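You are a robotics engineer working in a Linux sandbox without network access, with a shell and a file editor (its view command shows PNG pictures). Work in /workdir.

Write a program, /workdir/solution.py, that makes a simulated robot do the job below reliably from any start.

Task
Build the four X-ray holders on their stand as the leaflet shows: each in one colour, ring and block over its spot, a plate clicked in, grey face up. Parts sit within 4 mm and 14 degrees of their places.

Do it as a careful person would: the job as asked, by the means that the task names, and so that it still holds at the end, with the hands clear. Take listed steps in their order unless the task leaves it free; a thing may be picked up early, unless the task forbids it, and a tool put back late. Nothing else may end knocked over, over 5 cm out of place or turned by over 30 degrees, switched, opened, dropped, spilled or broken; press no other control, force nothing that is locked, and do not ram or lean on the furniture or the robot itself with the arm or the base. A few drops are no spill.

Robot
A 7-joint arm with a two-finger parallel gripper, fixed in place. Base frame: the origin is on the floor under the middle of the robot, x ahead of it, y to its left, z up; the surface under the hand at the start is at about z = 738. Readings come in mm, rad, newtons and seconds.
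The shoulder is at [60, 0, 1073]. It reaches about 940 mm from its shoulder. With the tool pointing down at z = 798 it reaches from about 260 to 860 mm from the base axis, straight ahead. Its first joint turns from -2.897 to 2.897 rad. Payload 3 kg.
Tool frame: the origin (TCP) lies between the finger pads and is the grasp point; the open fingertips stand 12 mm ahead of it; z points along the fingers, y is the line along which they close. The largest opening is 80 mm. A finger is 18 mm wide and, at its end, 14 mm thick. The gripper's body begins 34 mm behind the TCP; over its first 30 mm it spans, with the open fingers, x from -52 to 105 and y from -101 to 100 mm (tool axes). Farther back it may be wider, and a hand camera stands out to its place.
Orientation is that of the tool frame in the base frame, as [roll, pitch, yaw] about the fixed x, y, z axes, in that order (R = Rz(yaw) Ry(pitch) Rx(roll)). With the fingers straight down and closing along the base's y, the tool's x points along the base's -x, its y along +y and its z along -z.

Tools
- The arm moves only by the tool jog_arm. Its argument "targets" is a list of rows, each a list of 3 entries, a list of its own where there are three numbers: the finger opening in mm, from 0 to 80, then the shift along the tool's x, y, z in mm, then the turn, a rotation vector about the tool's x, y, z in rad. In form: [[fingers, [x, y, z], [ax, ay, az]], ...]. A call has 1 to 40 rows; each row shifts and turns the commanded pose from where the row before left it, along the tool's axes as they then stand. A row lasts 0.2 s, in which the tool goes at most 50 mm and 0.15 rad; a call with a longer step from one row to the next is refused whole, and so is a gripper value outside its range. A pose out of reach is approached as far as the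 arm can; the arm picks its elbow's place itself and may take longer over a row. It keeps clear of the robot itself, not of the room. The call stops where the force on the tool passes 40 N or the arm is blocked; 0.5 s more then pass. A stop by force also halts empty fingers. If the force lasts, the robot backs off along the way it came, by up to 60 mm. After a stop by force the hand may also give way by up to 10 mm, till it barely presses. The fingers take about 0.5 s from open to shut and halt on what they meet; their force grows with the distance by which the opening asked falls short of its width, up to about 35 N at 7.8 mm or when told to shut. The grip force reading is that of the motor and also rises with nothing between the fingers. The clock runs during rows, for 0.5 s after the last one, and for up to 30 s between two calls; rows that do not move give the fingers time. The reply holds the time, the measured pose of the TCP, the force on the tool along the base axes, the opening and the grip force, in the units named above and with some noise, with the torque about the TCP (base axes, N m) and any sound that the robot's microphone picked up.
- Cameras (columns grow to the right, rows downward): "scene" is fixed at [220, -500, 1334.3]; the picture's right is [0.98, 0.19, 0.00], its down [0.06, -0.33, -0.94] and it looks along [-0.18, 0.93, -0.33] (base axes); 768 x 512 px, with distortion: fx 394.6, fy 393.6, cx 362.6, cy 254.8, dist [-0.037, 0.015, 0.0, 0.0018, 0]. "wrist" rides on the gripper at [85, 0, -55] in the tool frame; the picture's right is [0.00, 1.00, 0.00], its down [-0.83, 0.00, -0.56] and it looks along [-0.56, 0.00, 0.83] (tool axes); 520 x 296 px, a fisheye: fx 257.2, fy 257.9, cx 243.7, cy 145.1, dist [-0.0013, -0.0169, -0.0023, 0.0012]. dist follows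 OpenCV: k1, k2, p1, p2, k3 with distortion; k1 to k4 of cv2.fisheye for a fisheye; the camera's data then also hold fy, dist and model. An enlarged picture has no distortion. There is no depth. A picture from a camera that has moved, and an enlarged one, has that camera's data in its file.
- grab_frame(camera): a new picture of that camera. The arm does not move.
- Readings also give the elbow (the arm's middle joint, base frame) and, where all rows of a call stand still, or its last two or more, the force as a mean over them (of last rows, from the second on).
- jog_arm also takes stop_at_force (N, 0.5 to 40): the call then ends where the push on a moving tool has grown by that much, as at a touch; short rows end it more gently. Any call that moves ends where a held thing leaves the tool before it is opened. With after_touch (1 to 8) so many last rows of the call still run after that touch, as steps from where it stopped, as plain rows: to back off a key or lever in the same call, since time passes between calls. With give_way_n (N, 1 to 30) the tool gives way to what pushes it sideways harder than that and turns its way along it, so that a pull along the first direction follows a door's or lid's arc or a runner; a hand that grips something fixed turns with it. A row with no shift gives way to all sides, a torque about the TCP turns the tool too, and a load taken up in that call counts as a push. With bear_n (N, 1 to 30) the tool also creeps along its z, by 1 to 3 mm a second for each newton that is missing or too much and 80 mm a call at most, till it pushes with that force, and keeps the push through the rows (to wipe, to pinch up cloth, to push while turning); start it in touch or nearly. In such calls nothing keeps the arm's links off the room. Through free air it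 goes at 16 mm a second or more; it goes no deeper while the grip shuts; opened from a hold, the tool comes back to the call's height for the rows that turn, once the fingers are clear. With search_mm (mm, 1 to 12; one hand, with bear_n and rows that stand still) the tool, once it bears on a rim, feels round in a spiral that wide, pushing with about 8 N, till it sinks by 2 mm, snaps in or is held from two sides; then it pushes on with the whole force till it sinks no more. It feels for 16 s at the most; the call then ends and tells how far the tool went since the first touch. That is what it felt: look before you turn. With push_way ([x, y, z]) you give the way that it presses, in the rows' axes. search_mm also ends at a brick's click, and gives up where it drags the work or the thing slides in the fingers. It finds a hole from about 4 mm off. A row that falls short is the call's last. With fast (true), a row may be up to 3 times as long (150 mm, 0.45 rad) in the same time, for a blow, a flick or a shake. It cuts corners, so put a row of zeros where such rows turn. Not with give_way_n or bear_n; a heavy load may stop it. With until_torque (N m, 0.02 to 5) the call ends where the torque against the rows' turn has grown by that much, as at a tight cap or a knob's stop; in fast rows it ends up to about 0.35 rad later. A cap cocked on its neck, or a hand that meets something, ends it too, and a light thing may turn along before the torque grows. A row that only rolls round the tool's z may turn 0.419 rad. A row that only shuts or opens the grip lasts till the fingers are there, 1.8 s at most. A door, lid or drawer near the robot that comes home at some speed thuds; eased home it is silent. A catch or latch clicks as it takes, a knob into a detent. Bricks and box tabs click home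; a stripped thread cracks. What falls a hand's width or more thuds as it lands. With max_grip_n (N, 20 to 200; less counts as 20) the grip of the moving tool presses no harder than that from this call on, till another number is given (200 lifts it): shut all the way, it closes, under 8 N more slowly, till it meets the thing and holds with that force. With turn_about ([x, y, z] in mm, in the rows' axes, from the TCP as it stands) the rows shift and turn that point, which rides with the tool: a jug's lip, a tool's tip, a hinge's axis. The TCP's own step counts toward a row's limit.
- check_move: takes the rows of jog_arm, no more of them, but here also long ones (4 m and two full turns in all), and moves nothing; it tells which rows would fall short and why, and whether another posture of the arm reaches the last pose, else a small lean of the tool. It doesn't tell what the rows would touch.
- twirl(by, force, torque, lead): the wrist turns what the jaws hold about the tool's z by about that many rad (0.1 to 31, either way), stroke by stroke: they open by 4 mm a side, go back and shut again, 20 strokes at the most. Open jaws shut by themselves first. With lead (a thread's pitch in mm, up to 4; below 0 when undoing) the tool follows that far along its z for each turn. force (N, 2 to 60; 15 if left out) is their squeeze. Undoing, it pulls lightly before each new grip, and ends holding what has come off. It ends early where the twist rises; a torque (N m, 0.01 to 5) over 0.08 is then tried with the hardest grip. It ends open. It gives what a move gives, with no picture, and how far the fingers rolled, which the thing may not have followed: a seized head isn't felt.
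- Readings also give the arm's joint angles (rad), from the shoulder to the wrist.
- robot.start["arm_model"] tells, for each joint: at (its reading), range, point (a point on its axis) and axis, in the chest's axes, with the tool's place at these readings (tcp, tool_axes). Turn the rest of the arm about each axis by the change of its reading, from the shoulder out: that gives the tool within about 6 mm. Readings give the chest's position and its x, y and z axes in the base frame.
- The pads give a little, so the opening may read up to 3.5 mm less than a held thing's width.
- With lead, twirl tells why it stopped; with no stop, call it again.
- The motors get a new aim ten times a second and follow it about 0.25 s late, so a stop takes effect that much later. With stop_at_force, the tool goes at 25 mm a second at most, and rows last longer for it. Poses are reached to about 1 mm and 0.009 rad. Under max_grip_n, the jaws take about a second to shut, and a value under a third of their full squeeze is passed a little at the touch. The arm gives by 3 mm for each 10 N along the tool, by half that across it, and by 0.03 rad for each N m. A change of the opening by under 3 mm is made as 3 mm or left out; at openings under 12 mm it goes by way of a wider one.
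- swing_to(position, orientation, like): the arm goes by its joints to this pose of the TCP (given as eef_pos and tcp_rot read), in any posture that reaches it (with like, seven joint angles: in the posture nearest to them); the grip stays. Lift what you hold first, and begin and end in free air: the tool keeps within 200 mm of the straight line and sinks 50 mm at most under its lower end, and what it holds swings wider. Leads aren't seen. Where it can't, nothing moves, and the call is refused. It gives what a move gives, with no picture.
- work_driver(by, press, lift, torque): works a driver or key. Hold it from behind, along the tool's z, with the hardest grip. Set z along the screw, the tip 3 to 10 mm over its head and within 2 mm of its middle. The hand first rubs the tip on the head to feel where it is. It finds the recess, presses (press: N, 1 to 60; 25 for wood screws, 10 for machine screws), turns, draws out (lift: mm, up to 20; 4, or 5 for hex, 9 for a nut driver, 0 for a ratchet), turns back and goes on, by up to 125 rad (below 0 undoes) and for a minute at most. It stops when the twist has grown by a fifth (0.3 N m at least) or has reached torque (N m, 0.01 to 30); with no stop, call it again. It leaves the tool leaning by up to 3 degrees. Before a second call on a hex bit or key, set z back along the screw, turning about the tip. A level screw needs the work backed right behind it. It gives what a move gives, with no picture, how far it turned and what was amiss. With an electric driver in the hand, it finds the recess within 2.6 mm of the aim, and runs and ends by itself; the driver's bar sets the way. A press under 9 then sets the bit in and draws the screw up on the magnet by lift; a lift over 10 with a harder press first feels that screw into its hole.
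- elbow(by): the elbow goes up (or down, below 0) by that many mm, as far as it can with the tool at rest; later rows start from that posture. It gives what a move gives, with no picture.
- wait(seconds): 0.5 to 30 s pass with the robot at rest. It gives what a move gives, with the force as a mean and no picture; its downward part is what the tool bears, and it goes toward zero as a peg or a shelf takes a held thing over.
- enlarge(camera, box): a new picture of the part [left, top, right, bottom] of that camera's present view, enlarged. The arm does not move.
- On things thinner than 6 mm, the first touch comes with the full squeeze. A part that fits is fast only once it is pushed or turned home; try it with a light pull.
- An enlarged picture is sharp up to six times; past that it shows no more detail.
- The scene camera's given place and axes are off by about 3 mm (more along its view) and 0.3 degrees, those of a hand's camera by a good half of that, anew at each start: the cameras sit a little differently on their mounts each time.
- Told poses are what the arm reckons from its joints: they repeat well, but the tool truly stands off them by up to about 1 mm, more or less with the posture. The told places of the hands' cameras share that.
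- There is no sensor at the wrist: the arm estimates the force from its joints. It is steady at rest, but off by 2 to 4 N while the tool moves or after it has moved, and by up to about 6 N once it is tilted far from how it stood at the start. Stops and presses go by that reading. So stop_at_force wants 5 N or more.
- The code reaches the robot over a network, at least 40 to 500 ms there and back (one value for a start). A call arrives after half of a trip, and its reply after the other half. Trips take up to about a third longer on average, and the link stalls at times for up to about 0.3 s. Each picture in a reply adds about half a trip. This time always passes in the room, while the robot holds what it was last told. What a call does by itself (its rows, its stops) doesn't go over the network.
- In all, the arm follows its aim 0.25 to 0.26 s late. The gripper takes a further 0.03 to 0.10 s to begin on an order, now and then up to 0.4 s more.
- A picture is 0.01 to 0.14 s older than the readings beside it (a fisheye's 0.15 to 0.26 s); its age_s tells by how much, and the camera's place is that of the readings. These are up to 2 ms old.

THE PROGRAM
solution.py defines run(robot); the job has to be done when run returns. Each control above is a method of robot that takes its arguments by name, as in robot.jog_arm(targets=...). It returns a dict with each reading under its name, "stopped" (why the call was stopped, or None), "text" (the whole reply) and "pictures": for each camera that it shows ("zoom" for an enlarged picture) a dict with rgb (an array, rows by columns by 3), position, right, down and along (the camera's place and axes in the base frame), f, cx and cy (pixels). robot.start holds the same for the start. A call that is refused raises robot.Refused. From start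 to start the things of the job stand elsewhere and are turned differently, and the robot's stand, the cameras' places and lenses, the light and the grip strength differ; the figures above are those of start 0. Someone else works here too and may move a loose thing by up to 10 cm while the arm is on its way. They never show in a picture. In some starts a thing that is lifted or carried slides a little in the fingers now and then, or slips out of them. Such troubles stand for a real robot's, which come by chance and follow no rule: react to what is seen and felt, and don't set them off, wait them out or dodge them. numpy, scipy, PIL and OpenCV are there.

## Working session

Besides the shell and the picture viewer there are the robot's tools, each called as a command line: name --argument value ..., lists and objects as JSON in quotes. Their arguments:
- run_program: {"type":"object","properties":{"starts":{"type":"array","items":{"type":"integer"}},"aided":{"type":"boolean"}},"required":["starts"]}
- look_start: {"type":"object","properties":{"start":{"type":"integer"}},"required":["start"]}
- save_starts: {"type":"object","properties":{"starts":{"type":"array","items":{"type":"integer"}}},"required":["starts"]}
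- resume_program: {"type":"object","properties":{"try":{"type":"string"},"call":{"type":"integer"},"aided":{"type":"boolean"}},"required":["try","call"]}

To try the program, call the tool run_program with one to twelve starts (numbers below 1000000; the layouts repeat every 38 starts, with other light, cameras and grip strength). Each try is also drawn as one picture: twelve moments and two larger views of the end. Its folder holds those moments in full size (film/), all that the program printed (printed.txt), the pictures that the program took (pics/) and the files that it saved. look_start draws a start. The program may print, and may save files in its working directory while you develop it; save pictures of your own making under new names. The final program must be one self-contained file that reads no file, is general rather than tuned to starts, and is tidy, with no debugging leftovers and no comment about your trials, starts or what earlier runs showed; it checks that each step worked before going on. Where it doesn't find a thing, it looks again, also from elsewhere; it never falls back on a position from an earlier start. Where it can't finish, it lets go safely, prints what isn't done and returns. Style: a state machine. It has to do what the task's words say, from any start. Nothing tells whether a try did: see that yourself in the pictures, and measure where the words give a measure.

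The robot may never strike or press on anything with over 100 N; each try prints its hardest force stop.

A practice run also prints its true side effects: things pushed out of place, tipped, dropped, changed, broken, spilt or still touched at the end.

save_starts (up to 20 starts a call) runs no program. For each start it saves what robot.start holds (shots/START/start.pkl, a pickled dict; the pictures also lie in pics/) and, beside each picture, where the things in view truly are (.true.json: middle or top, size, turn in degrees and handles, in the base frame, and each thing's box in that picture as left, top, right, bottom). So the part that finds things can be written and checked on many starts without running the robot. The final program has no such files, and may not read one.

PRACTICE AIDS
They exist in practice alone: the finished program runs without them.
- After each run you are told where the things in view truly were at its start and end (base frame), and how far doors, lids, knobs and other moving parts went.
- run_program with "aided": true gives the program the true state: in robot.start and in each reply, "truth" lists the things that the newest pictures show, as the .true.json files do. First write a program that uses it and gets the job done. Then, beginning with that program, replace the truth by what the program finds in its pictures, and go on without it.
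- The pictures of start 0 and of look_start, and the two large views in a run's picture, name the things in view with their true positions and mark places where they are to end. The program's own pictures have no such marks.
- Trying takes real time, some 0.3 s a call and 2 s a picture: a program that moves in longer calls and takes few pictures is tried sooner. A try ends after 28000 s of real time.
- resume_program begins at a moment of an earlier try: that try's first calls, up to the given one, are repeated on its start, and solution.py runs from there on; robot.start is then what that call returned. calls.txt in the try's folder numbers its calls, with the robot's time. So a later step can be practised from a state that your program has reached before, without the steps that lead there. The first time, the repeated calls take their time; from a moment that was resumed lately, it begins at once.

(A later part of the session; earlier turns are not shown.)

```bash
cd /workdir && cat src/60_job.py
```

```text
# ---------------------------------------------------------------- the job

State = enum.Enum("State", "FIND_STAND CALIBRATE SURVEY SEARCH CHOOSE LOCATE PLAN SHOVE GRASP LAY_DOWN CARRY ALIGN "
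                           "INSERT VERIFY PRESS RECOVER INSPECT PARK DONE")
MOST_TRIES, MOST_SETBACKS = 20, 80
LIGHT_PUSH, FIRM_PUSH = 10, 29
IN_HAND = (1.5, 1.2, 8, 0.015, 0.15, 0.03)
PROBES = [(0, 0), (0, 0), (0, 1), (0, -1), (1, 0), (-1, 0)]
STAND_VIEWS = [(0, 155, 0, 35, 380), (-78, 85, -75, 55, 220), (78, 85, -75, 55, 220), (78, 85, 0, 12, 220),
               (-78, 85, 0, 12, 220), (-78, 85, 75, 55, 220), (78, 85, 75, 55, 220)]
SURVEY_VIEWS = [(-250, -120, 0), (250, -120, 0), (0, -150, 0)]
SEARCH_VIEWS = [(0, -20, 0), (-150, -200, 0), (200, -200, 0), (0, -20, 70), (0, -20, -70), (330, 40, 0), (420, -200, 0),
                (-400, -150, 0), (-200, 40, 0)]


class Job:
    """The state machine. Each state is a method that returns the next state or raises Setback."""

    def __init__(self, robot):
        self.hand = Hand(robot)
        self.parts, self.grasps = [], []
        self.part = self.pick = self.held = None
        self.setbacks = self.probes = 0

    def run(self):
        state = State.FIND_STAND
        while state is not State.DONE:
            try:
                state = getattr(self, state.name.lower())()
            except Setback as setback:
                print(f"{state.name}, {self.part or 'the stand'}: {setback}")
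                self.setbacks += 1
                state = State.DONE if state in (State.RECOVER, State.PARK) else State.RECOVER
        missing = [str(part) for part in self.parts if not part.done] if self.parts else ["all, as no stand was found"]
        print("Not done: " + "; ".join(missing) if missing else "All four holders are built.")

    # ---- looking

    def room(self, *without):
        return Room(self.hand, [part for part in self.parts if part not in without])

    def holder_of(self, part):
        """The part, and what is already mounted of its holder."""
        return [other for other in self.parts if other.colour == part.colour and (other.done or other is part)]

    def mask(self, pictures, *without):
        """Notes what may hide things in the pictures: the fingers, and all known parts but those given."""
        for picture in pictures:
            picture.hiders = picture.fingers + self.room(*without).bodies
        return pictures

    def photo(self, points, *without):
        return self.mask([self.hand.photo(points)], *without)[0]

    def look(self, point, size, swerve, slope, distance, *without):
        """A picture of what lies within size of a point, taken from swerve degrees beside the robot's side."""
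        outward, room = self.hand.outward(point), self.room()
        heading = np.degrees(np.arctan2(outward[1], outward[0])) + swerve
        room.travel(room.viewpoint(point, heading, slope, distance, self.room(*without).bodies), 80)
        return self.photo(point + size * sphere(30), *without)

    def overview(self, x, y, swerve):
        return self.look(np.array([x, y, 30.0]), 200, swerve, 22, 380)

    def missing(self):
        return [part for kind in STEPS for part in self.parts
                if part.kind is kind and part.pose is None and part.tries < MOST_TRIES]

    def find(self, part, pictures, error, enough):
        """The best fit of a loose part that lies where it can, to within that error."""
        room, known = self.room(part), [] if part.pose is None else [fit_loose(pictures, part, part.pose)]
        return best_of((found for found in itertools.chain(known, finds(pictures, part)) if found.share > POSSIBLE and (
            part.is_stored(found.pose) or room.bears(part.kind, found.pose, error))), enough)

    def measure(self, part, swerve):
        """Finds a loose part at or near its known place, from several sides; tells whether it is there."""
        kind = part.kind
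        for _ in range(2):
            middle, views = part.middle(), [(-25, 28), (25, 28)]
            if kind is ARM:
                views = views + [(0, 0)] if kind.has_fallen(part.pose) else [(-25, 48), (25, 48)]
            pictures = [self.look(middle, kind.solid.radius + 22, swerve + side, slope, 220, part)
                        for side, slope in views]
            found = self.find(part, pictures[::-1], 3, 0.9)
            part.pose = self.room(part).settled(kind, found.pose) if found.share > LIKELY else None
            if part.pose is None or norm(part.middle() - middle) < 25:
                break
        return part.pose is not None

    def take_note(self, pictures, swerve):
        """Finds the missing parts that the pictures show; those that are not plainly in store get a closer look."""
        unsure = []
        for part in self.missing():
            found = self.find(part, self.mask(pictures), 8, 1 if part.kind is PLATE and part.tries else 0.8)
            part.pose = found.pose
            if found.pose is not None and (found.share < 0.75 or not part.is_stored(found.pose)):
                unsure.append(part)
        for part in sorted(unsure, key=lambda part: part.middle()[0]):
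            self.measure(part, swerve)

    def measure_held(self, *also):
        """Measures how the part lies in the fingers, where it may have slid; returns the picture if it shows."""
        hand, part = self.hand, self.part
        self.check_hold()
        corners = place(hand.pose @ self.held, part.kind.solid.corners)
        picture = self.photo(np.vstack([corners + 8 * way for way in sphere(12)] + [corners - 20 * Z, *also]), part)
        pads = picture.tool @ shift(z=PAD_MIDDLE)
        plumb = pads @ turn(Y * np.arctan2(pads[2, 0], pads[2, 2]))
        slips = sorted(itertools.product(range(-72, 73, 6), range(0, 25, 6)), key=lambda slip: abs(slip[0]) + slip[1])
        poses = [up(pads @ turn(Y * rad(swing)) @ shift(z=-PAD_MIDDLE) @ self.held, -slide) for swing, slide in slips]
        found = best_of((fit([picture], part.looks(pose), pose, IN_HAND, (5,) + NARROW, plumb) for pose in poses), SURE)
        if found.share < LIKELY:
            return None
        self.held = inv(picture.tool) @ found.pose
        return picture

    def measure_holder(self, part):
        """Looks at the part's holder from two sides and notes which of its parts sit in their seats."""
        socket, *mounted = self.holder_of(part)
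        for sides, slope in (((-30, 30), 52), ((55, -55), 40)):
            point = place(socket.pose, [0, -15, 95])
            pictures = [self.look(point, 75, side, slope, 205, socket, *mounted) for side in sides]
            for other in mounted:
                other.pose = other.seat() if other.base.pose is not None else None
            ringed = any(fit_seated(self.mask(pictures, other), other).share > 0.8
                         for other in mounted if other.kind is RING)
            for other in mounted:
                implied = other.kind is ARM and ringed
                other.done = other.base.done and self.is_seated(other, self.mask(pictures, other), implied)
            if all(other.done for other in mounted):
                break

    @staticmethod
    def is_seated(part, pictures, implied):
        """Measures a part at or over its seat. A seated ring hides its arm, but implies that this is seated too."""
        found = fit_seated(pictures, part)
        if found.share < 0.75 and not implied:
            higher = [up(part.seat(), height) for height in np.arange(0, part.kind.lead + 5, 7)]
            found = max([found] + [fit_loose(pictures, part, pose) for pose in higher], key=merit)
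        part.pose = found.pose if found.share > LIKELY or implied else None
        return part.pose is not None and part.is_home()

    def is_holding(self):
        return self.hand.width > 0.6

    def check_hold(self):
        if not (self.is_holding() and -3 < self.hand.width - self.pick.grasp.width < 2):
            raise Setback("it does not lie in the fingers as it should")

    def let_go(self, way, gap=10):
        """Opens the fingers by that gap and draws them off by that shift."""
        hand = self.hand
        if self.held is not None:
            self.part.pose, self.held = hand.pose @ self.held, None
        hand.grip(min(hand.width + gap, 80))
        hand.move(shift(*way) @ hand.aim, 100)

    # ---- the states

    def find_stand(self):
        hand, self.parts = self.hand, []
        hand.work_in(np.eye(4))
        picture = hand.photo()
        coloured = np.argwhere(sum(picture.likeness(colour) for colour in ("teal", "purple", "green")) > 0.6)
        toward = hand.pose[:3, 3]
        if len(coloured) > 50:
            toward = np.median(picture.at_height(coloured[:, ::-1], SURFACE_Z), 0)
        for heading in np.arctan2(toward[1], toward[0]) + rad([0, -25, 25, -50, 50, -75, 75]):
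            pose = turn(Z * heading) @ shift(520, 0, SURFACE_Z + 310) @ POINTING_DOWN
            hand.swing(pose, hand.reaches(pose)[0][0])
            guess = guess_stand(hand.photo(), SURFACE_Z + 25)
            if guess:
                hand.work_in(guess[0])
                self.parts = [part for x, colour in zip(SOCKETS_X, guess[1]) for part in holder(colour, shift(x))]
                return State.CALIBRATE
        return State.DONE

    def calibrate(self):
        """Measures both ends of the stand from three sides, and with it the camera's true place on the hand."""
        hand, sockets = self.hand, [part for part in self.parts if part.kind is STATION]
        looks = [(shape, socket.colour) for shape, socket in zip(STATIONS, sockets)]

        def pictures(views):
            return [self.look(np.array([x, -28, 30.0]), *view, *sockets) for x, *view in views]

        def adopt(found):
            if found.share < POSSIBLE:
                raise Setback("it is not where it seemed to be")
            hand.work_in(hand.frame @ found.pose)

        adopt(fit(pictures(STAND_VIEWS[:1]), looks, np.eye(4), (20, 20, 20, 0.001, 0.001, 0.1), WIDEST, np.eye(4)))
        stand, mount = fit_mount(pictures(STAND_VIEWS), looks)
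        adopt(stand)
        hand.mount = mount
        return State.SURVEY

    def survey(self):
        """Notes where all loose parts lie, so that the hand keeps clear of them. Any of them may have moved."""
        pictures = [self.overview(*view) for view in SURVEY_VIEWS]
        for part in self.parts:
            if not part.done and part.pose is not None:
                found = fit_again(self.mask(pictures, part), part, part.pose)
                part.pose = None if found.share < LIKELY and found.length > 40 else part.pose
        self.take_note(pictures, 0)
        return State.SEARCH if self.missing() else State.CHOOSE

    def search(self):
        """Looks from other places for the parts that are still missing."""
        for x, y, swerve in SEARCH_VIEWS:
            swerve += (0, 20, -20)[self.setbacks % 3]
            self.take_note([self.overview(x, y, swerve + side) for side in (-25, 25)], swerve)
            if not self.missing():
                return State.CHOOSE
        for self.part in self.missing():
            self.part.tries += 7
        raise Setback("it is nowhere to be seen")

    def choose(self):
        """The next part in the leaflet's order. A lost one comes first; one that gave trouble waits its turn."""
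        def rank(part):
            return (-1, 0) if part.pose is None else (part.tries // 6, part.middle()[1])

        for kind in STEPS:
            ready = [part for before, part in zip(self.parts, self.parts[1:]) if part.kind is kind and before.done
                     and not part.done and self.holder_of(part)[-1] is part and part.tries < MOST_TRIES]
            if ready:
                self.part = min(ready, key=rank)
                self.part.tries += 1
                return State.LOCATE
        return State.INSPECT

    def locate(self):
        part = self.part
        if part.pose is None or not self.measure(part, (0, 0, 45, -45)[part.tries % 4]):
            return State.SURVEY
        return State.VERIFY if part.is_in_line() and (part.is_home() or part.presses < 2) else State.PLAN

    def plan(self):
        """Chooses a grip that can mount the part, or else one that can lay it down better.

        A part that lies too far out for a square grip is taken askew: it turns square as the fingers shut.
        """
        part, kind, room = self.part, self.part.kind, self.room(self.part)
        if part.misses >= 3:
            return State.SHOVE
        self.grasps = self.room(*self.holder_of(part)).mounting(part, [grasp for grasp in kind.grasps if grasp.final])

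        def to_lay_down(margin, skew):
            picks = room.picks(kind, part.pose, [grasp for grasp, _ in tumbles(kind)], margin, skew)
            return (pick for pick in itertools.islice(picks, 16)
                    if room.lay_down_pose(kind, pick.grasp, self.grasps) is not None)

        def choices():
            for margin in (1.2, 0.3):
                picks = room.picks(kind, part.pose, self.grasps, margin)
                yield from sorted(itertools.islice(picks, 12), key=lambda pick: pick.cost)
                yield from to_lay_down(margin, SQUARE)
            if norm(part.middle() - self.hand.shoulder()) > FAR_OUT:
                for skew in SKEWS:
                    yield from to_lay_down(1.2, skew)

        self.pick = next(choices(), None)
        return State.GRASP if self.pick else State.SHOVE

    def shove(self):
        """Pushes a part that can't be gripped where it lies gently into the open."""
        hand, part = self.hand, self.part
        part.misses = 0
        part.shoved_from.append(place(part.pose, part.kind.weight_at))
        stroke = self.room(part).shove(part.kind, part.pose, part.shoved_from)
        if not stroke:
            part.tries += 2
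            raise Setback("there is no room to grip it or to push it free")
        self.room().travel(shift(*stroke.way_in) @ stroke.first, stroke.opening)
        hand.approach(stroke.first)
        hand.move(up(stroke.last, hand.aim[2, 3] - stroke.first[2, 3]), 20, rest=1, stop_at_force=7)
        hand.go(shift(*stroke.way_out) @ between(hand.aim, stroke.first, 0.1), 60)
        return State.CHOOSE

    def grasp(self):
        hand, part, pick = self.hand, self.part, self.pick
        part.misses += 1
        tool = pick.grasp.tool @ pick.skew
        self.room().travel(shift(*pick.way_in) @ pick.pose @ tool, pick.opening)
        picture = self.photo(part.middle() + (part.kind.solid.radius + 5) * sphere(30), part)
        found = fit_again([picture], part, pick.pose)
        if found.share < LIKELY or apart(found.pose, pick.pose, tool[:3, 3])[0] > 4:
            raise Setback("it has moved")
        hand.approach(found.pose @ tool)
        hand.grip(0, max_grip_n=20 if part.kind is PLATE else 200)
        self.check_hold()
        self.held, part.misses, part.presses = pick.skew @ inv(hand.pose) @ found.pose, 0, 0
        hand.go(shift(*pick.way_out) @ hand.aim, 50)
        return State.CARRY if pick.grasp.final else State.LAY_DOWN

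    def lay_down(self):
        part, room = self.part, self.room(self.part)
        self.measure_held()
        pose = room.lay_down_pose(part.kind, self.pick.grasp._replace(tool=inv(self.held)), self.grasps)
        if pose is None:
            raise Setback("there is no room to lay it down")
        room.travel(up(pose @ inv(self.held), 25), 0, place(self.held, part.kind.coarse))
        self.check_hold()
        if self.hand.sink(20, 6, 25):
            self.hand.sink(4.5, 6, 6)
        self.let_go(-STANDOFF * self.hand.aim[:3, 2])
        if self.pick.grasp.final and part.kind is not ARM:
            self.measure_holder(part.base)
        return State.CHOOSE

    def carry(self):
        part = self.part
        self.check_hold()
        over = up(part.seat() @ inv(self.held), part.kind.lead + 22)
        self.room(part).travel(over, 0, place(self.held, part.kind.coarse))
        self.probes = 0
        return State.ALIGN

    def align(self):
        """Brings the part right over its seat, by the way in which it is seen to lie in the fingers."""
        hand, part, kind = self.hand, self.part, self.part.kind
        for _ in range(5):
            picture = self.measure_held(place(up(part.seat(), kind.lead - 15), kind.solid.corners * 1.3))
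            grasp = self.pick.grasp._replace(tool=inv(self.held))
            if picture is None or not self.room(*self.holder_of(part)).mounting(part, [grasp]):
                break
            part.pose = hand.pose @ self.held
            base = fit_again(self.mask([picture], part.base), part.base, part.base.pose)
            if base.share < 0.2 and base.length > 30:
                break
            part.base.pose = base.pose if base.share > SURE else part.base.pose
            over = shift(*np.multiply(PROBES[self.probes], kind.funnel), kind.lead + 8) @ part.seat() @ inv(self.held)
            length, degrees = apart(hand.pose, over)
            if length < 3 and degrees < 1.5:
                hand.creep(up(over, -6), self.held[:3, 3])
                return State.INSERT
            hand.go(over, 60, rest=2)
        return State.LAY_DOWN

    def insert(self):
        """Lowers the part into its seat; where it catches, it is aligned anew and tried a little aside."""
        hand, part, kind = self.hand, self.part, self.part.kind
        start, end = hand.aim, up(part.seat() @ inv(self.held), kind.release)[2, 3]
        idle, hand.clicked = hand.push, False

        def is_home():
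            return hand.clicked or hand.pose[2, 3] < end - 2 if kind is PLATE else hand.pose[2, 3] < end + 2

        hand.sink(hand.pose[2, 3] - end + 1.5, 7, 20)
        entered = kind is PLATE or hand.pose[2, 3] < start[2, 3] - 6
        if is_home() or hand.bear_down(idle + (FIRM_PUSH if entered else LIGHT_PUSH), is_home):
            part.latched |= hand.clicked
            self.let_go(30 * Z, 4 if kind is PLATE else 10)
            return State.VERIFY
        hand.go(up(start, 8), 50)
        self.probes += 1
        return State.ALIGN if self.probes < len(PROBES) else State.LAY_DOWN

    def verify(self):
        part = self.part
        self.measure_holder(part)
        part.done &= part.latched
        if not part.done and part.base.done and part.pose is not None and part.is_in_line() and part.presses < 2:
            return State.PRESS
        return State.CHOOSE

    def press(self):
        """Presses a part that stands proud of its seat home with the fingertips."""
        hand, part = self.hand, self.part
        tool, opening = part.kind.push
        part.presses += 1
        end = part.seat() @ tool
        height = part.pose[2, 3] - part.seat()[2, 3] + 8
        self.room().travel(up(end, part.kind.lead + 20), opening)
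        idle, hand.clicked = hand.push, False
        hand.sink(part.kind.lead + 20 - height, 7, 25)
        hand.sink(height, 7, 15)
        hand.bear_down(idle + FIRM_PUSH + 2.5 * part.presses,
                       lambda: hand.clicked or part.kind is not PLATE and hand.pose[2, 3] < end[2, 3] + 1)
        hand.go(up(end, part.kind.lead + 20), 100)
        part.latched |= hand.clicked or part.presses > 1
        return State.VERIFY

    def recover(self):
        """Frees the hand after a setback. A part that it still holds is laid down, not dropped."""
        hand, part, going_on = self.hand, self.part, self.setbacks < MOST_SETBACKS
        if self.held is not None and not self.is_holding():
            part.pose = self.held = None
        elif self.held is not None and going_on and part.tries < MOST_TRIES + 2:
            part.tries += 1
            hand.move(up(hand.aim, 30), 100)
            self.pick = self.pick._replace(grasp=self.pick.grasp._replace(width=hand.width))
            return State.LAY_DOWN
        elif self.held is not None:
            hand.sink(hand.pose[2, 3] - BENCH_Z, 6, 25)
        self.let_go(-30 * hand.aim[:3, 2])
        if not going_on:
            return State.PARK
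        return State.FIND_STAND if hand.mount is MOUNT else State.CHOOSE

    def inspect(self):
        """A last look at each holder, as later work may have disturbed it."""
        done = [part for part in self.parts if part.done]
        for self.part in done:
            if self.part.kind is ARM:
                self.measure_holder(self.part)
        return State.PARK if all(part.done for part in done) else State.CHOOSE

    def park(self):
        self.hand.move(up(self.hand.aim, max(0, 280 - self.hand.aim[2, 3])))
        return State.DONE


def run(robot):
    Job(robot).run()
```

```bash
cd /workdir && cat src/00_head.py src/40_arm.py src/20_model.py
```

```text
"""Builds the four X-ray holders on their stand: arms, then rings, then blocks, then plates.

The hand camera finds each part by fitting its outline. Once the stand is found, all poses are in
the mat's frame: origin on the mat under the middle of the socket row, x along that row to the
right, y away from the robot, z up. Lengths are in mm.
"""

import enum
import functools
import itertools
from collections import namedtuple

import cv2
import numpy as np
from scipy.spatial import ConvexHull, cKDTree
from scipy.spatial.transform import Rotation

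# ---------------------------------------------------------------- the robot

LINKS = np.array([[60, 0, 1073], [0, 0, 0], [0, 0, 316], [82.5, 0, 0], [-82.5, 0, 384], [0, 0, 0], [-88, 0, 207.0]])
JOINTS_LOW = np.array([-2.7, -1.6, -1.2, 0.72, -2.0, -0.42, -3.52])
JOINTS_HIGH = np.array([2.7, 1.6, 1.2, 2.9, 2.0, 3.0, 1.95])
SURFACE_Z = 738.0
POINTING_DOWN = turn(Y * np.pi)
WARNINGS = ("out of reach", "leant on")


class Setback(Exception):
    """A step did not go as planned."""


def forward(joints):
    """For rows of joint angles: the tool's poses, and the joints' places and axes (base frame)."""
    count = len(joints)
    poses, places, axes = np.tile(np.eye(4), (count, 1, 1)), [], []
    for k, link in enumerate(LINKS):
        i, j, axis = (2, 0, 1) if k % 2 else (0, 1, 2)
        step = np.tile(shift(*link), (count, 1, 1))
        step[:, i, i] = step[:, j, j] = np.cos(joints[:, k])
        step[:, j, i], step[:, i, j] = np.sin(joints[:, k]), -np.sin(joints[:, k])
        poses = poses @ step
        places.append(poses[:, :3, 3])
        axes.append(poses[:, :3, axis])
    return poses, np.stack(places, 1), np.stack(axes, 1)


def postures(goals):
    """Joint angles with a raised elbow for tool poses (base frame), and which of them are in easy reach."""
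    wrist = goals[:, :3, 3] - 207 * goals[:, :3, 2] - LINKS[0]
    heading = np.arctan2(wrist[:, 1], wrist[:, 0])
    yaw = np.arctan2(-goals[:, 0, 1] - goals[:, 1, 0], goals[:, 1, 1] - goals[:, 0, 0])
    joints = np.tile([0, 0.5, 0, 1.7, 0, 0.95, 0], (len(goals), 1))
    joints[:, 0], joints[:, 6] = heading, (heading - yaw + 1.25 * np.pi) % (2 * np.pi) - 1.25 * np.pi
    for pull in [0.4] * 22 + [0] * 4:
        poses, places, axes = forward(joints)
        turns = Rotation.from_matrix(goals[:, :3, :3] @ poses[:, :3, :3].swapaxes(1, 2)).as_rotvec()
        error = np.c_[(goals - poses)[:, :3, 3] / 400, turns]
        slopes = np.concatenate([np.cross(axes, places[:, -1:] - places) / 400, axes], 2)
        beyond = joints - np.clip(joints, JOINTS_LOW + 0.15, JOINTS_HIGH - 0.15)
        wish = -pull * (joints * [0, 0, 1, 0, 0.5, 0, 0] + 3 * beyond)
        rest = error - np.einsum("nj,njk->nk", wish, slopes)
        damped = slopes.swapaxes(1, 2) @ slopes + 1e-3 * np.eye(6)
        step = wish + (slopes @ np.linalg.solve(damped, rest[..., None]))[..., 0]
        joints = joints + step * np.minimum(1, 0.4 / (np.abs(step).max(1, keepdims=True) + 1e-9))
    return joints, (np.abs(error).max(1) < 1e-3) & ((joints > JOINTS_LOW) & (joints < JOINTS_HIGH)).all(1)


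class Hand:
    """The robot's hand and its camera, moved by poses in the working frame."""

    def __init__(self, robot):
        self.robot = robot
        self.frame, self.mount, self.white = np.eye(4), MOUNT, np.ones(3)
        self.lens = self.hitch = None
        self.clicked = False
        self.read(robot.start)
        self.aim, self.opening, self.steady = self.pose, min(self.width, 80.0), True

    def work_in(self, frame):
        change = inv(frame) @ self.frame
        self.frame, self.pose, self.aim = frame, change @ self.pose, change @ self.aim

    def read(self, reply):
        pose = shift(*reply["eef_pos"])
        pose[:3, :3] = Rotation.from_euler("xyz", reply["tcp_rot"]).as_matrix()
        self.pose = inv(self.frame) @ pose
        self.joints = np.array(reply["joint angles"], float)
        self.width = reply["width"]
        self.push = reply.get("mean force", reply["force"])[2]
        self.clicked |= any(sound in str(reply.get("heard")) for sound in ("snap", "click"))

    def ask(self, control, **arguments):
        try:
            return getattr(self.robot, control)(**arguments)
        except self.robot.Refused as refusal:
            raise Setback(f"{control} was refused: {refusal}") from None

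    def call(self, control, **arguments):
        """Runs a control that moves; tells whether it ran to its end with the arm free."""
        reply = self.ask(control, **arguments)
        self.read(reply)
        self.hitch = reply["stopped"] or ", ".join(words for words in WARNINGS if words in reply["text"])
        return not self.hitch

    def move(self, goal, speed=200, rest=0, **options):
        """Goes straight to a pose at about that speed in mm/s; tells whether it got there unstopped."""
        length, degrees = apart(self.aim, goal)
        count = int(max(1, np.ceil(length / (0.2 * speed)), np.ceil(degrees / 7)))
        way = [between(self.aim, goal, k / count) for k in range(count + 1)] + [goal] * rest
        steps = [twist(inv(a) @ b).round(6).tolist() for a, b in zip(way, way[1:])]
        rows = [[float(self.opening), step[:3], step[3:]] for step in steps]
        arrived = all(self.call("jog_arm", targets=rows[k:k + 40], **options) for k in range(0, len(rows), 40))
        self.aim, self.steady = goal if arrived else self.pose, arrived and rest >= 2
        return arrived

    def go(self, goal, speed=200, rest=0, **options):
        """A move through free air."""
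        if not self.move(goal, speed, rest, **options):
            raise Setback(f"a move was cut short ({self.hitch})")
        length, degrees = apart(self.pose, goal)
        if length > 2 or degrees > 1:
            self.aim = self.pose

    def creep(self, goal, point):
        """Sinks to a pose in steps; each takes out the sideways error that is left at a point in tool axes."""
        for left in (4.5, 3, 1.5, 0):
            error = place(goal, point) - place(self.pose, point)
            self.go(shift(*error * [0.8, 0.8, 1] + left * Z) @ self.aim, 50, rest=1)

    def approach(self, goal):
        """Goes gently to a pose at which the fingertips may just touch the ground, and eases off if they do."""
        near = between(goal, self.aim, min(1, 5 / max(apart(goal, self.aim)[0], 1)))
        if not (self.move(near, 25, stop_at_force=8) and self.move(goal, 8, rest=1, stop_at_force=8)):
            short = apart(self.pose, goal)[0]
            if short > 5:
                raise Setback("the fingers met something")
            self.move(shift(z=0.3) @ between(goal, self.pose, 2.5 / max(short, 2.5)))

    def sink(self, depth, force, speed):
        """Goes straight down by that depth, or till the push has grown by that force."""
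        return self.move(shift(z=-depth) @ self.aim, speed, rest=1, stop_at_force=force)

    def bear_down(self, force, is_home):
        """Pushes down step by step till is_home() or till the push reaches that force, then eases off."""
        for _ in range(24):
            if is_home() or self.push > force or not self.move(shift(z=-2.5) @ self.aim, rest=1):
                break
        home = is_home()
        self.move(shift(z=self.pose[2, 3] - self.aim[2, 3]) @ self.aim, 50)
        return home

    def swing(self, goal, joints, halvings=3):
        """Goes to a pose by turning all joints evenly; a way that is refused is tried in two halves."""
        base = self.frame @ goal
        try:
            arrived = self.call("swing_to", position=base[:3, 3].tolist(), like=joints.tolist(),
                                orientation=Rotation.from_matrix(base[:3, :3]).as_euler("xyz").tolist())
        except Setback:
            if not halvings:
                raise
            halfway = (self.joints + joints) / 2
            self.swing(inv(self.frame) @ forward(halfway[None])[0][0], halfway, halvings - 1)
            return self.swing(goal, joints, halvings - 1)
        self.aim, self.steady = goal if arrived else self.pose, False
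        if not arrived:
            raise Setback(f"a swing was cut short ({self.hitch})")

    def grip(self, opening, **options):
        self.opening = opening
        self.move(self.aim, rest=2, **options)

    def reaches(self, poses):
        return postures(self.frame @ np.reshape(poses, (-1, 4, 4)))

    def shoulder(self):
        return place(inv(self.frame), LINKS[0])

    def outward(self, point):
        """The level direction from the robot's shoulder to a point."""
        return unit((point - self.shoulder()) * [1, 1, 0])

    def photo(self, points=None):
        """A picture of the whole view, or an enlarged one of the part that holds the points."""
        if not self.steady:
            self.steady = self.call("wait", seconds=0.5)
        if points is None:
            data = self.ask("grab_frame", camera="wrist")["pictures"]["wrist"]
            self.lens = Lens(data)
            rgb = data["rgb"].reshape(-1, 3).astype(float)
            rgb = rgb[(rgb.min(1) > 40) & (rgb.max(1) < 250)]
            self.white = np.median(rgb / rgb.mean(1, keepdims=True), axis=0) if len(rgb) else self.white
        else:
            uv = np.clip(self.lens.pixels(place(inv(self.pose @ self.mount), points)), 0, self.lens.size)
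            half = np.minimum(max(np.ptp(uv, axis=0).max() / 2, 42), self.lens.size / 2)
            middle = np.clip((uv.min(0) + uv.max(0)) / 2, half, self.lens.size - half)
            window = np.r_[middle - half, middle + half].astype(int).tolist()
            data = self.ask("enlarge", camera="wrist", box=window)["pictures"]["zoom"]
        picture = Picture(data, inv(self.frame), self.mount, self.white)
        finger = shift(y=self.width / 2 - 0.7)
        picture.hiders = picture.fingers = [(FINGER, picture.tool @ turn(Z * side) @ finger) for side in (0, np.pi)]
        return picture


# ---------------------------------------------------------------- the hand, the mat and the parts

def prism(profile, half_width):
    """The corners of a body drawn along y; the profile lists (x, z)."""
    return np.array([(x, y, z) for x, z in profile for y in (-half_width, half_width)], float)


PAD_MIDDLE = 5.0
PAD_SPOTS = [(0, 6.5, 0), (0, 3, 2), (0, 9, 6), (0, 10.5, 14), (-7, 10, 18), (7, 10, 18), (-8, 11, 24), (8, 11, 24)]
FINGER = Shape([box(-9, 9, 0, 14.5, -6, 12),
                np.vstack([box(-9.5, 9.5, 8, 15, -7, -6), box(-11, 11, 12, 26, -34, -22)])], step=5)
PALM = Shape([prism([(-19, -34), (19, -34), (-22, -42), (22, -42), (-32, -115), (32, -115)], 103),
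              box(-52, -28, -17, 17, -82, -46),
              prism([(78, -65), (97, -51), (111, -72), (92, -85)], 14),
              prism([(28, -90), (32, -101), (83, -66), (88, -77)], 6),
              box(-45, 45, -90, 45, -165, -108),
              lathe([(55, -270), (55, -160)], 8)], step=20)
FOREARM_BALLS = np.array([(0, 0), (45, 0), (82, 0), (65, -55), (0, -55), (55, -110), (0, -110), (40, -165), (0, -220)])
FOREARM_RADIUS = 58.0

BENCH_Z, REST_Z, STAND_Z, SOCKET_Z, ARM_TOP_Z = -10.0, 8.8, 14.0, 49.7, 139.0
COLLAR = 47.4 * Z
SOCKETS_X = (-117.0, -39.0, 39.0, 117.0)
SPOT_Y, SPOT_RADIUS = -41.0, 25.0
SOCKET = box(-7.9, 7.9, -7.9, 7.9, STAND_Z, SOCKET_Z)
SPOT = lathe([(SPOT_RADIUS, STAND_Z - 0.05), (SPOT_RADIUS, STAND_Z)], 48, (0, SPOT_Y))
STATIONS = [Shape([SOCKET + x * X, SPOT + x * X], step=2.5) for x in SOCKETS_X]
ARM_CUPS = [np.array([x, y, 0.0]) for y in (-208, -133) for x in (-115, -50)]
PLATE_RESTS = [np.array([x, y, 0.0]) for y in (-213, -133) for x in (40, 115)]
PEGS = [np.array([x, -118, 0.0]) for x in (-285, -205, 205, 285)]
FIXTURES = Shape([box(-8, 8, -8, 8, 0, 22.5) + at for at in ARM_CUPS]
                 + [box(-10, 10, -15, 15, 0, REST_Z) + at for at in PLATE_RESTS]
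                 + [box(-2, 2, -2, 2, 0, 28) + at for at in PEGS], step=20)
HOLES = cKDTree([cup[:2] for cup in ARM_CUPS] + [(x, 0) for x in SOCKETS_X])
LEAFLET_ZONE = np.vstack([box(-205, 250, 62, 64, -10, -9), box(-205, 250, 208, 240, 262, 263)])
TUB_ZONE = box(-590, -238, 56, 200, -10, 95)
FIXED_POINTS = np.vstack([skin(FIXTURES.pieces, 3), skin([LEAFLET_ZONE, TUB_ZONE], 12)])
WALL_X = 570.0


def ground(points, margin=0.0):
    """The height of the bench, mat or stand under the points."""
    x, y = np.abs(points[..., 0]) - margin, points[..., 1]
    on_mat = (x < 337.5) & (np.abs(y + 113.5) - margin < 158.5)
    on_stand = (x < 155) & (np.abs(y + 28.5) - margin < 46)
    return np.where(on_stand, STAND_Z, np.where(on_mat, 0.0, BENCH_Z))


Grip = namedtuple("Grip", "point closing width cost leans", defaults=[None])
Grasp = namedtuple("Grasp", "tool width cost final")
Fallen = namedtuple("Fallen", "tilt looks twins")


class Kind:
    """One kind of part.

    pieces, weight_at, folds: its convex pieces, its centre of gravity and its symmetry about z.
    looks: the shapes seen in pictures, each with its colour (None for the holder's own).
    fallen: beyond how many degrees of tilt it has other looks, those looks, and the poses that then look alike.
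    stores: the fixed places that are made to hold it.
    seat, play: its place over the socket's foot, and how loosely it sits there.
    slack: how far a guess of its pose may be off, along and about its axes.
    lead, release, funnel: how high over the seat it enters and is let go, and how far off it may enter.
    grips: where the pads can hold it. Those to mount it by list the least, best and most degrees
        by which the hand may lean toward the robot.
    push: the tool's pose and opening for pressing it home with the fingertips.
    bottoms, back: it is easiest to take with these directions down (the best first) and away from the robot.
    """

    def __init__(self, name, pieces, looks, seat, play, fallen=Fallen(180, [], []), stores=(),
                 slack=(6, 6, 6, 0.3, 0.3, 0.3), weight_at=(0, 0, 0), folds=1, lead=0, release=0, funnel=1.5,
                 grips=(), push=None, bottoms=(-Z,), back=Y):
        self.name, self.looks, self.fallen, self.stores = name, looks, fallen, [shift(*at) for at in stores]
        self.seat, self.play, self.slack, self.weight_at = shift(*seat), play, slack, weight_at
        self.lead, self.release, self.funnel = lead, release, funnel
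        self.grips, self.push, self.bottoms, self.back = grips, push, bottoms, back
        self.solid = Shape(pieces, step=6)
        self.fine, self.coarse = skin(pieces, 1.4), skin(pieces, 3)
        self.symmetries = [turn(Z * 2 * np.pi * k / folds) for k in range(folds)]
        self.downs, self.landings, self.margins, self.rests = find_rests(self.solid.corners - weight_at)

    def has_fallen(self, pose):
        return angle(pose[:3, 2], Z) > self.fallen.tilt

    def grasps(self):
        """The tool poses, in the part's axes, at which the pads hold it and nothing else touches it."""
        grasps = []
        for grip, side, (x, z, cost) in itertools.product(self.grips, (1, -1), PAD_SPOTS):
            axes, top = shift(*grip.point), Y if grip.closing[2] else Z
            axes[:3, :3] = np.c_[side * np.cross(grip.closing, top), -side * grip.closing, -top]
            for lean in range(-180, 180, 6 if grip.leans else 12):
                tool = axes @ turn(-Y * rad(lean)) @ shift(-x, 0, -z)
                points = place(inv(tool), self.coarse)
                room = min(finger_room(points, grip.width + gap) for gap in (2, 14))
                if room > 0.7 and PALM.distance(points).min() > 4:
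                    final = bool(grip.leans) and side == 1 and grip.leans[0] <= lean <= grip.leans[2]
                    off = 0.3 * abs(lean - grip.leans[1]) if final else 0
                    grasps.append(Grasp(tool, grip.width, grip.cost + cost + off, final))
        return grasps


def find_rests(corners):
    """How a body settles: directions that may point down, where each ends, by how many degrees, and the usual ends."""
    hull = ConvexHull(corners)
    corners, planes = corners[hull.vertices], np.unique(hull.equations.round(5), axis=0)
    feet = -planes[:, :3] * planes[:, 3:]
    faces = unit(feet[(feet @ planes[:, :3].T + planes[:, 3]).max(1) < 1e-3])
    rolled = downs = np.vstack([sphere(1500), faces])
    for _ in range(500):
        foot = corners[(rolled @ corners.T).argmax(1)]
        rolled = unit(rolled - 0.001 * foot)
    ends = (rolled @ faces.T).argmax(1)
    margins = np.degrees(np.arccos(np.where(faces[ends] @ faces[ends].T < 0.7, downs @ downs.T, -1).max(1)))
    usual, counts = np.unique(ends[:1500], return_counts=True)
    return downs, faces[ends], margins, list(faces[usual[counts > 50]])


def finger_room(points, opening):
    """The distance of points (in tool axes) from the fingers."""
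    return FINGER.distance(np.c_[points[:, 0], np.abs(points[:, 1]) - opening / 2, points[:, 2]]).min(initial=99)


def socket_kind():
    return Kind("socket", [SOCKET, SPOT], [(Shape([SOCKET, SPOT]), None)], seat=(0, 0, 0),
                play=(1.5, 1.5, 0.2, 0.001, 0.001, 0.005), weight_at=(0, 0, 20))


def fingertips_at(point, lean=0):
    """The tool's pose with its fingertips on a point, or their near edge if it leans toward the robot."""
    return shift(*point) @ turn(Z * np.pi / 2) @ turn(Y * rad(180 - lean)) @ shift(-9 if lean else 0, 0, -12)


def arm_kind():
    collar = lathe([(4.3, 40.9), (5.7, 41.5), (6.35, 43), (6.35, 51.8), (5.7, 53.3), (4.3, 53.9)])
    shaft = np.vstack([box(-1.9, 1.9, -1.9, 1.9, 0, 123), box(-1, 1, -1, 1, 124, 125)])
    looks = [(Shape([collar], step=0.7, per_edge=2), None), (Shape([shaft], step=2.5, per_edge=6), "metal")]
    grips = [Grip((0, 0, z), X, 4, (109 - z) / 4, (-20, 18, 96)) for z in (109, 94, 80, 68)]
    grips.append(Grip((0, 0, 47.5), X, 13, 5))
    return Kind("arm", [collar, shaft], looks, seat=(0, 0, STAND_Z), play=(0.5, 0.5, 0.3, 0.012, 0.012, 0.002),
                fallen=Fallen(45, [looks[0], (looks[1][0], "lit metal")], [about(COLLAR, turn(Y * np.pi))]),
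                stores=ARM_CUPS + [(x, 0, STAND_Z) for x in SOCKETS_X],
                slack=(3, 3, 3, 0.12, 0.12, 0.002), weight_at=(0, 0, 60), folds=4, lead=SOCKET_Z - STAND_Z,
                funnel=3, grips=grips, push=(fingertips_at((4, 0, 125)), 0), bottoms=[Y], back=-Z)


def ring_kind():
    pieces = hoop(26.15, 31.05, 6, -36) + [box(-5.9, 5.9, -6, 6, 0, 18)]
    grips = [Grip((0, 1.5, 13.5), X, 12, 0, (-12, 15, 36)), Grip((0, 3.5, 9), X, 12, 4), Grip((0, 0, 13.5), Y, 12, 2)]
    for a in rad(np.arange(-240, 61, 30)):
        way = np.array([np.cos(a), np.sin(a), 0])
        grips.append(Grip(27.8 * way + [0, -36, 3], way, 6.5, 1))
    looks = [(Shape(pieces, step=2), None)]
    return Kind("ring", pieces, looks, seat=(0, 0, 67), play=(1, 1, 1, 0.05, 0.05, 0.1),
                fallen=Fallen(90, looks, [about((0, -36, 3), turn(Y * np.pi))]),
                weight_at=(0, -25, 4.7), lead=ARM_TOP_Z - 67, release=27, grips=grips,
                push=(fingertips_at((0, 1, 18), 42), 6))


def block_kind():
    low, top = 30.35, 33.0
    pieces = [box(-10.95, 10.95, -5.9, 5.9, 0, top), box(-10.95, 10.95, -12.5, -5, low, top),
              box(-15, 15, -22.9, -11.5, low, top), box(-15, 15, -60.5, -49.1, low, top)]
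    for s in (-1, 1):
        pieces.append(box(10 * s, 15 * s, -50, -22, low, top))
        pieces.append(np.array([(x, -36 + s * y, top + z) for x in (-9.05, 9.05)
                                for y, z in ((24.5, 0), (24.5, 4.8), (23.2, 4.8), (21.9, 2.8), (21.9, 0))]))
        for y in (-51.5, -20.5):
            pieces.append(box(14 * s, 19.45 * s, y - 2.4, y + 2.4, low, top))
            pieces.append(box(17.1 * s, 19.45 * s, y - 2.4, y + 2.4, top, top + 3))
    grips = [Grip((0, 1, 21), X, 22, 0, (-30, 6, 24)), Grip((0, 0, 7), X, 22, 2), Grip((0, 1, 26), X, 22, 8),
             Grip((0, -36, 31.7), X, 30, 6)]
    for s in (-1, 1):
        grips += [Grip((5 * s, 0, 7), Y, 12, 2), Grip((5 * s, 0, 16), Y, 12, 2),
                  Grip((5 * s, 0, top / 2), Z, top, 2), Grip((12.5 * s, -36, 31.7), Z, top - low, 8)]
    return Kind("block", pieces, [(Shape(pieces), None)], seat=(0, 0, 116.8), play=(1, 1, 0.3, 0.03, 0.03, 0.05),
                weight_at=(0, -10.5, 21), lead=ARM_TOP_Z - 116.8, grips=grips, push=(fingertips_at((0, 0, top)), 0),
                bottoms=[unit(np.array([0, -0.49, -0.87])), Y])


def plate_kind():
    sleeve = slab(16.5, 21.5, 5, -1.5, 1.5)
    looks = [(Shape([slab(12.1, 17.1, 3.2, 1.5, 1.55)], step=0.7), "light")]
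    grips = [Grip((0, 0, 0), X, 33, 0, (-6, 0, 18)), Grip((0, -12, 0), X, 33, 2), Grip((0, 12, 0), X, 33, 2),
             Grip((0, 0, 0), Y, 43, 3)]
    return Kind("plate", [sleeve], looks, seat=(0, -36, 151.4), play=(2, 2, 2, 0.1, 0.1, 0.1),
                fallen=Fallen(90, [(Shape([sleeve], step=0.7), "dark")], []),
                stores=[rest + 10.4 * Z for rest in PLATE_RESTS], slack=(6, 6, 6, 0.1, 0.1, 0.3), folds=2, lead=5,
                funnel=0.7, grips=grips, push=(fingertips_at((0, 0, 1.5)), 0))


STATION = socket_kind()
ARM, RING, BLOCK, PLATE = STEPS = arm_kind(), ring_kind(), block_kind(), plate_kind()


class Part:
    """A part of the set, the part that it is mounted on, and what is known of it now."""

    def __init__(self, kind, colour, base=None, pose=None):
        self.kind, self.colour, self.base, self.pose = kind, colour, base, pose
        self.done = base is None
        self.latched = kind is not PLATE
        self.tries = self.misses = self.presses = 0
        self.shoved_from = []

    def __str__(self):
        return f"the {self.colour} holder's {self.kind.name}"

    def looks(self, pose):
        looks = self.kind.fallen.looks if self.kind.has_fallen(pose) else self.kind.looks
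        return [(shape, own or self.colour) for shape, own in looks]

    def seat(self):
        return self.base.pose @ inv(self.base.kind.seat) @ self.kind.seat

    def middle(self):
        return place(self.pose, self.kind.solid.middle)

    def haunts(self):
        """Where it may stand unseen: in store on the mat, or, once it has been handled, in or over its seat."""
        if self.tries:
            return [self.seat(), shift(z=self.kind.lead) @ self.seat()]
        return [store for store in self.kind.stores if ground(store[:3, 3]) == 0]

    def is_stored(self, pose):
        """Whether a pose is in or just over a place that is made to hold it."""
        offsets = [(pose - store)[:3, 3] for store in self.kind.stores + ([self.seat()] if self.base.done else [])]
        return pose[2, 2] > 0.99 and any(norm(off[:2]) < 4 and -4 < off[2] < self.kind.lead for off in offsets)

    def is_in_line(self):
        """Whether it stands in or straight over its seat, turned the right way."""
        off = inv(self.seat()) @ self.pose
        degrees = min(apart(self.seat(), self.pose @ symmetry)[1] for symmetry in self.kind.symmetries)
        return norm(off[:2, 3]) < 2.2 and off[2, 3] < self.kind.lead and degrees < 9

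    def is_home(self):
        return self.is_in_line() and abs(self.pose[2, 3] - self.seat()[2, 3]) < (1.4 if self.kind is PLATE else 2.2)


def holder(colour, pose):
    """The socket at that pose and the four parts that are built up on it."""
    socket = Part(STATION, colour, pose=pose)
    arm = Part(ARM, colour, socket)
    block = Part(BLOCK, colour, arm)
    return [socket, arm, Part(RING, colour, arm), block, Part(PLATE, colour, block)]
```

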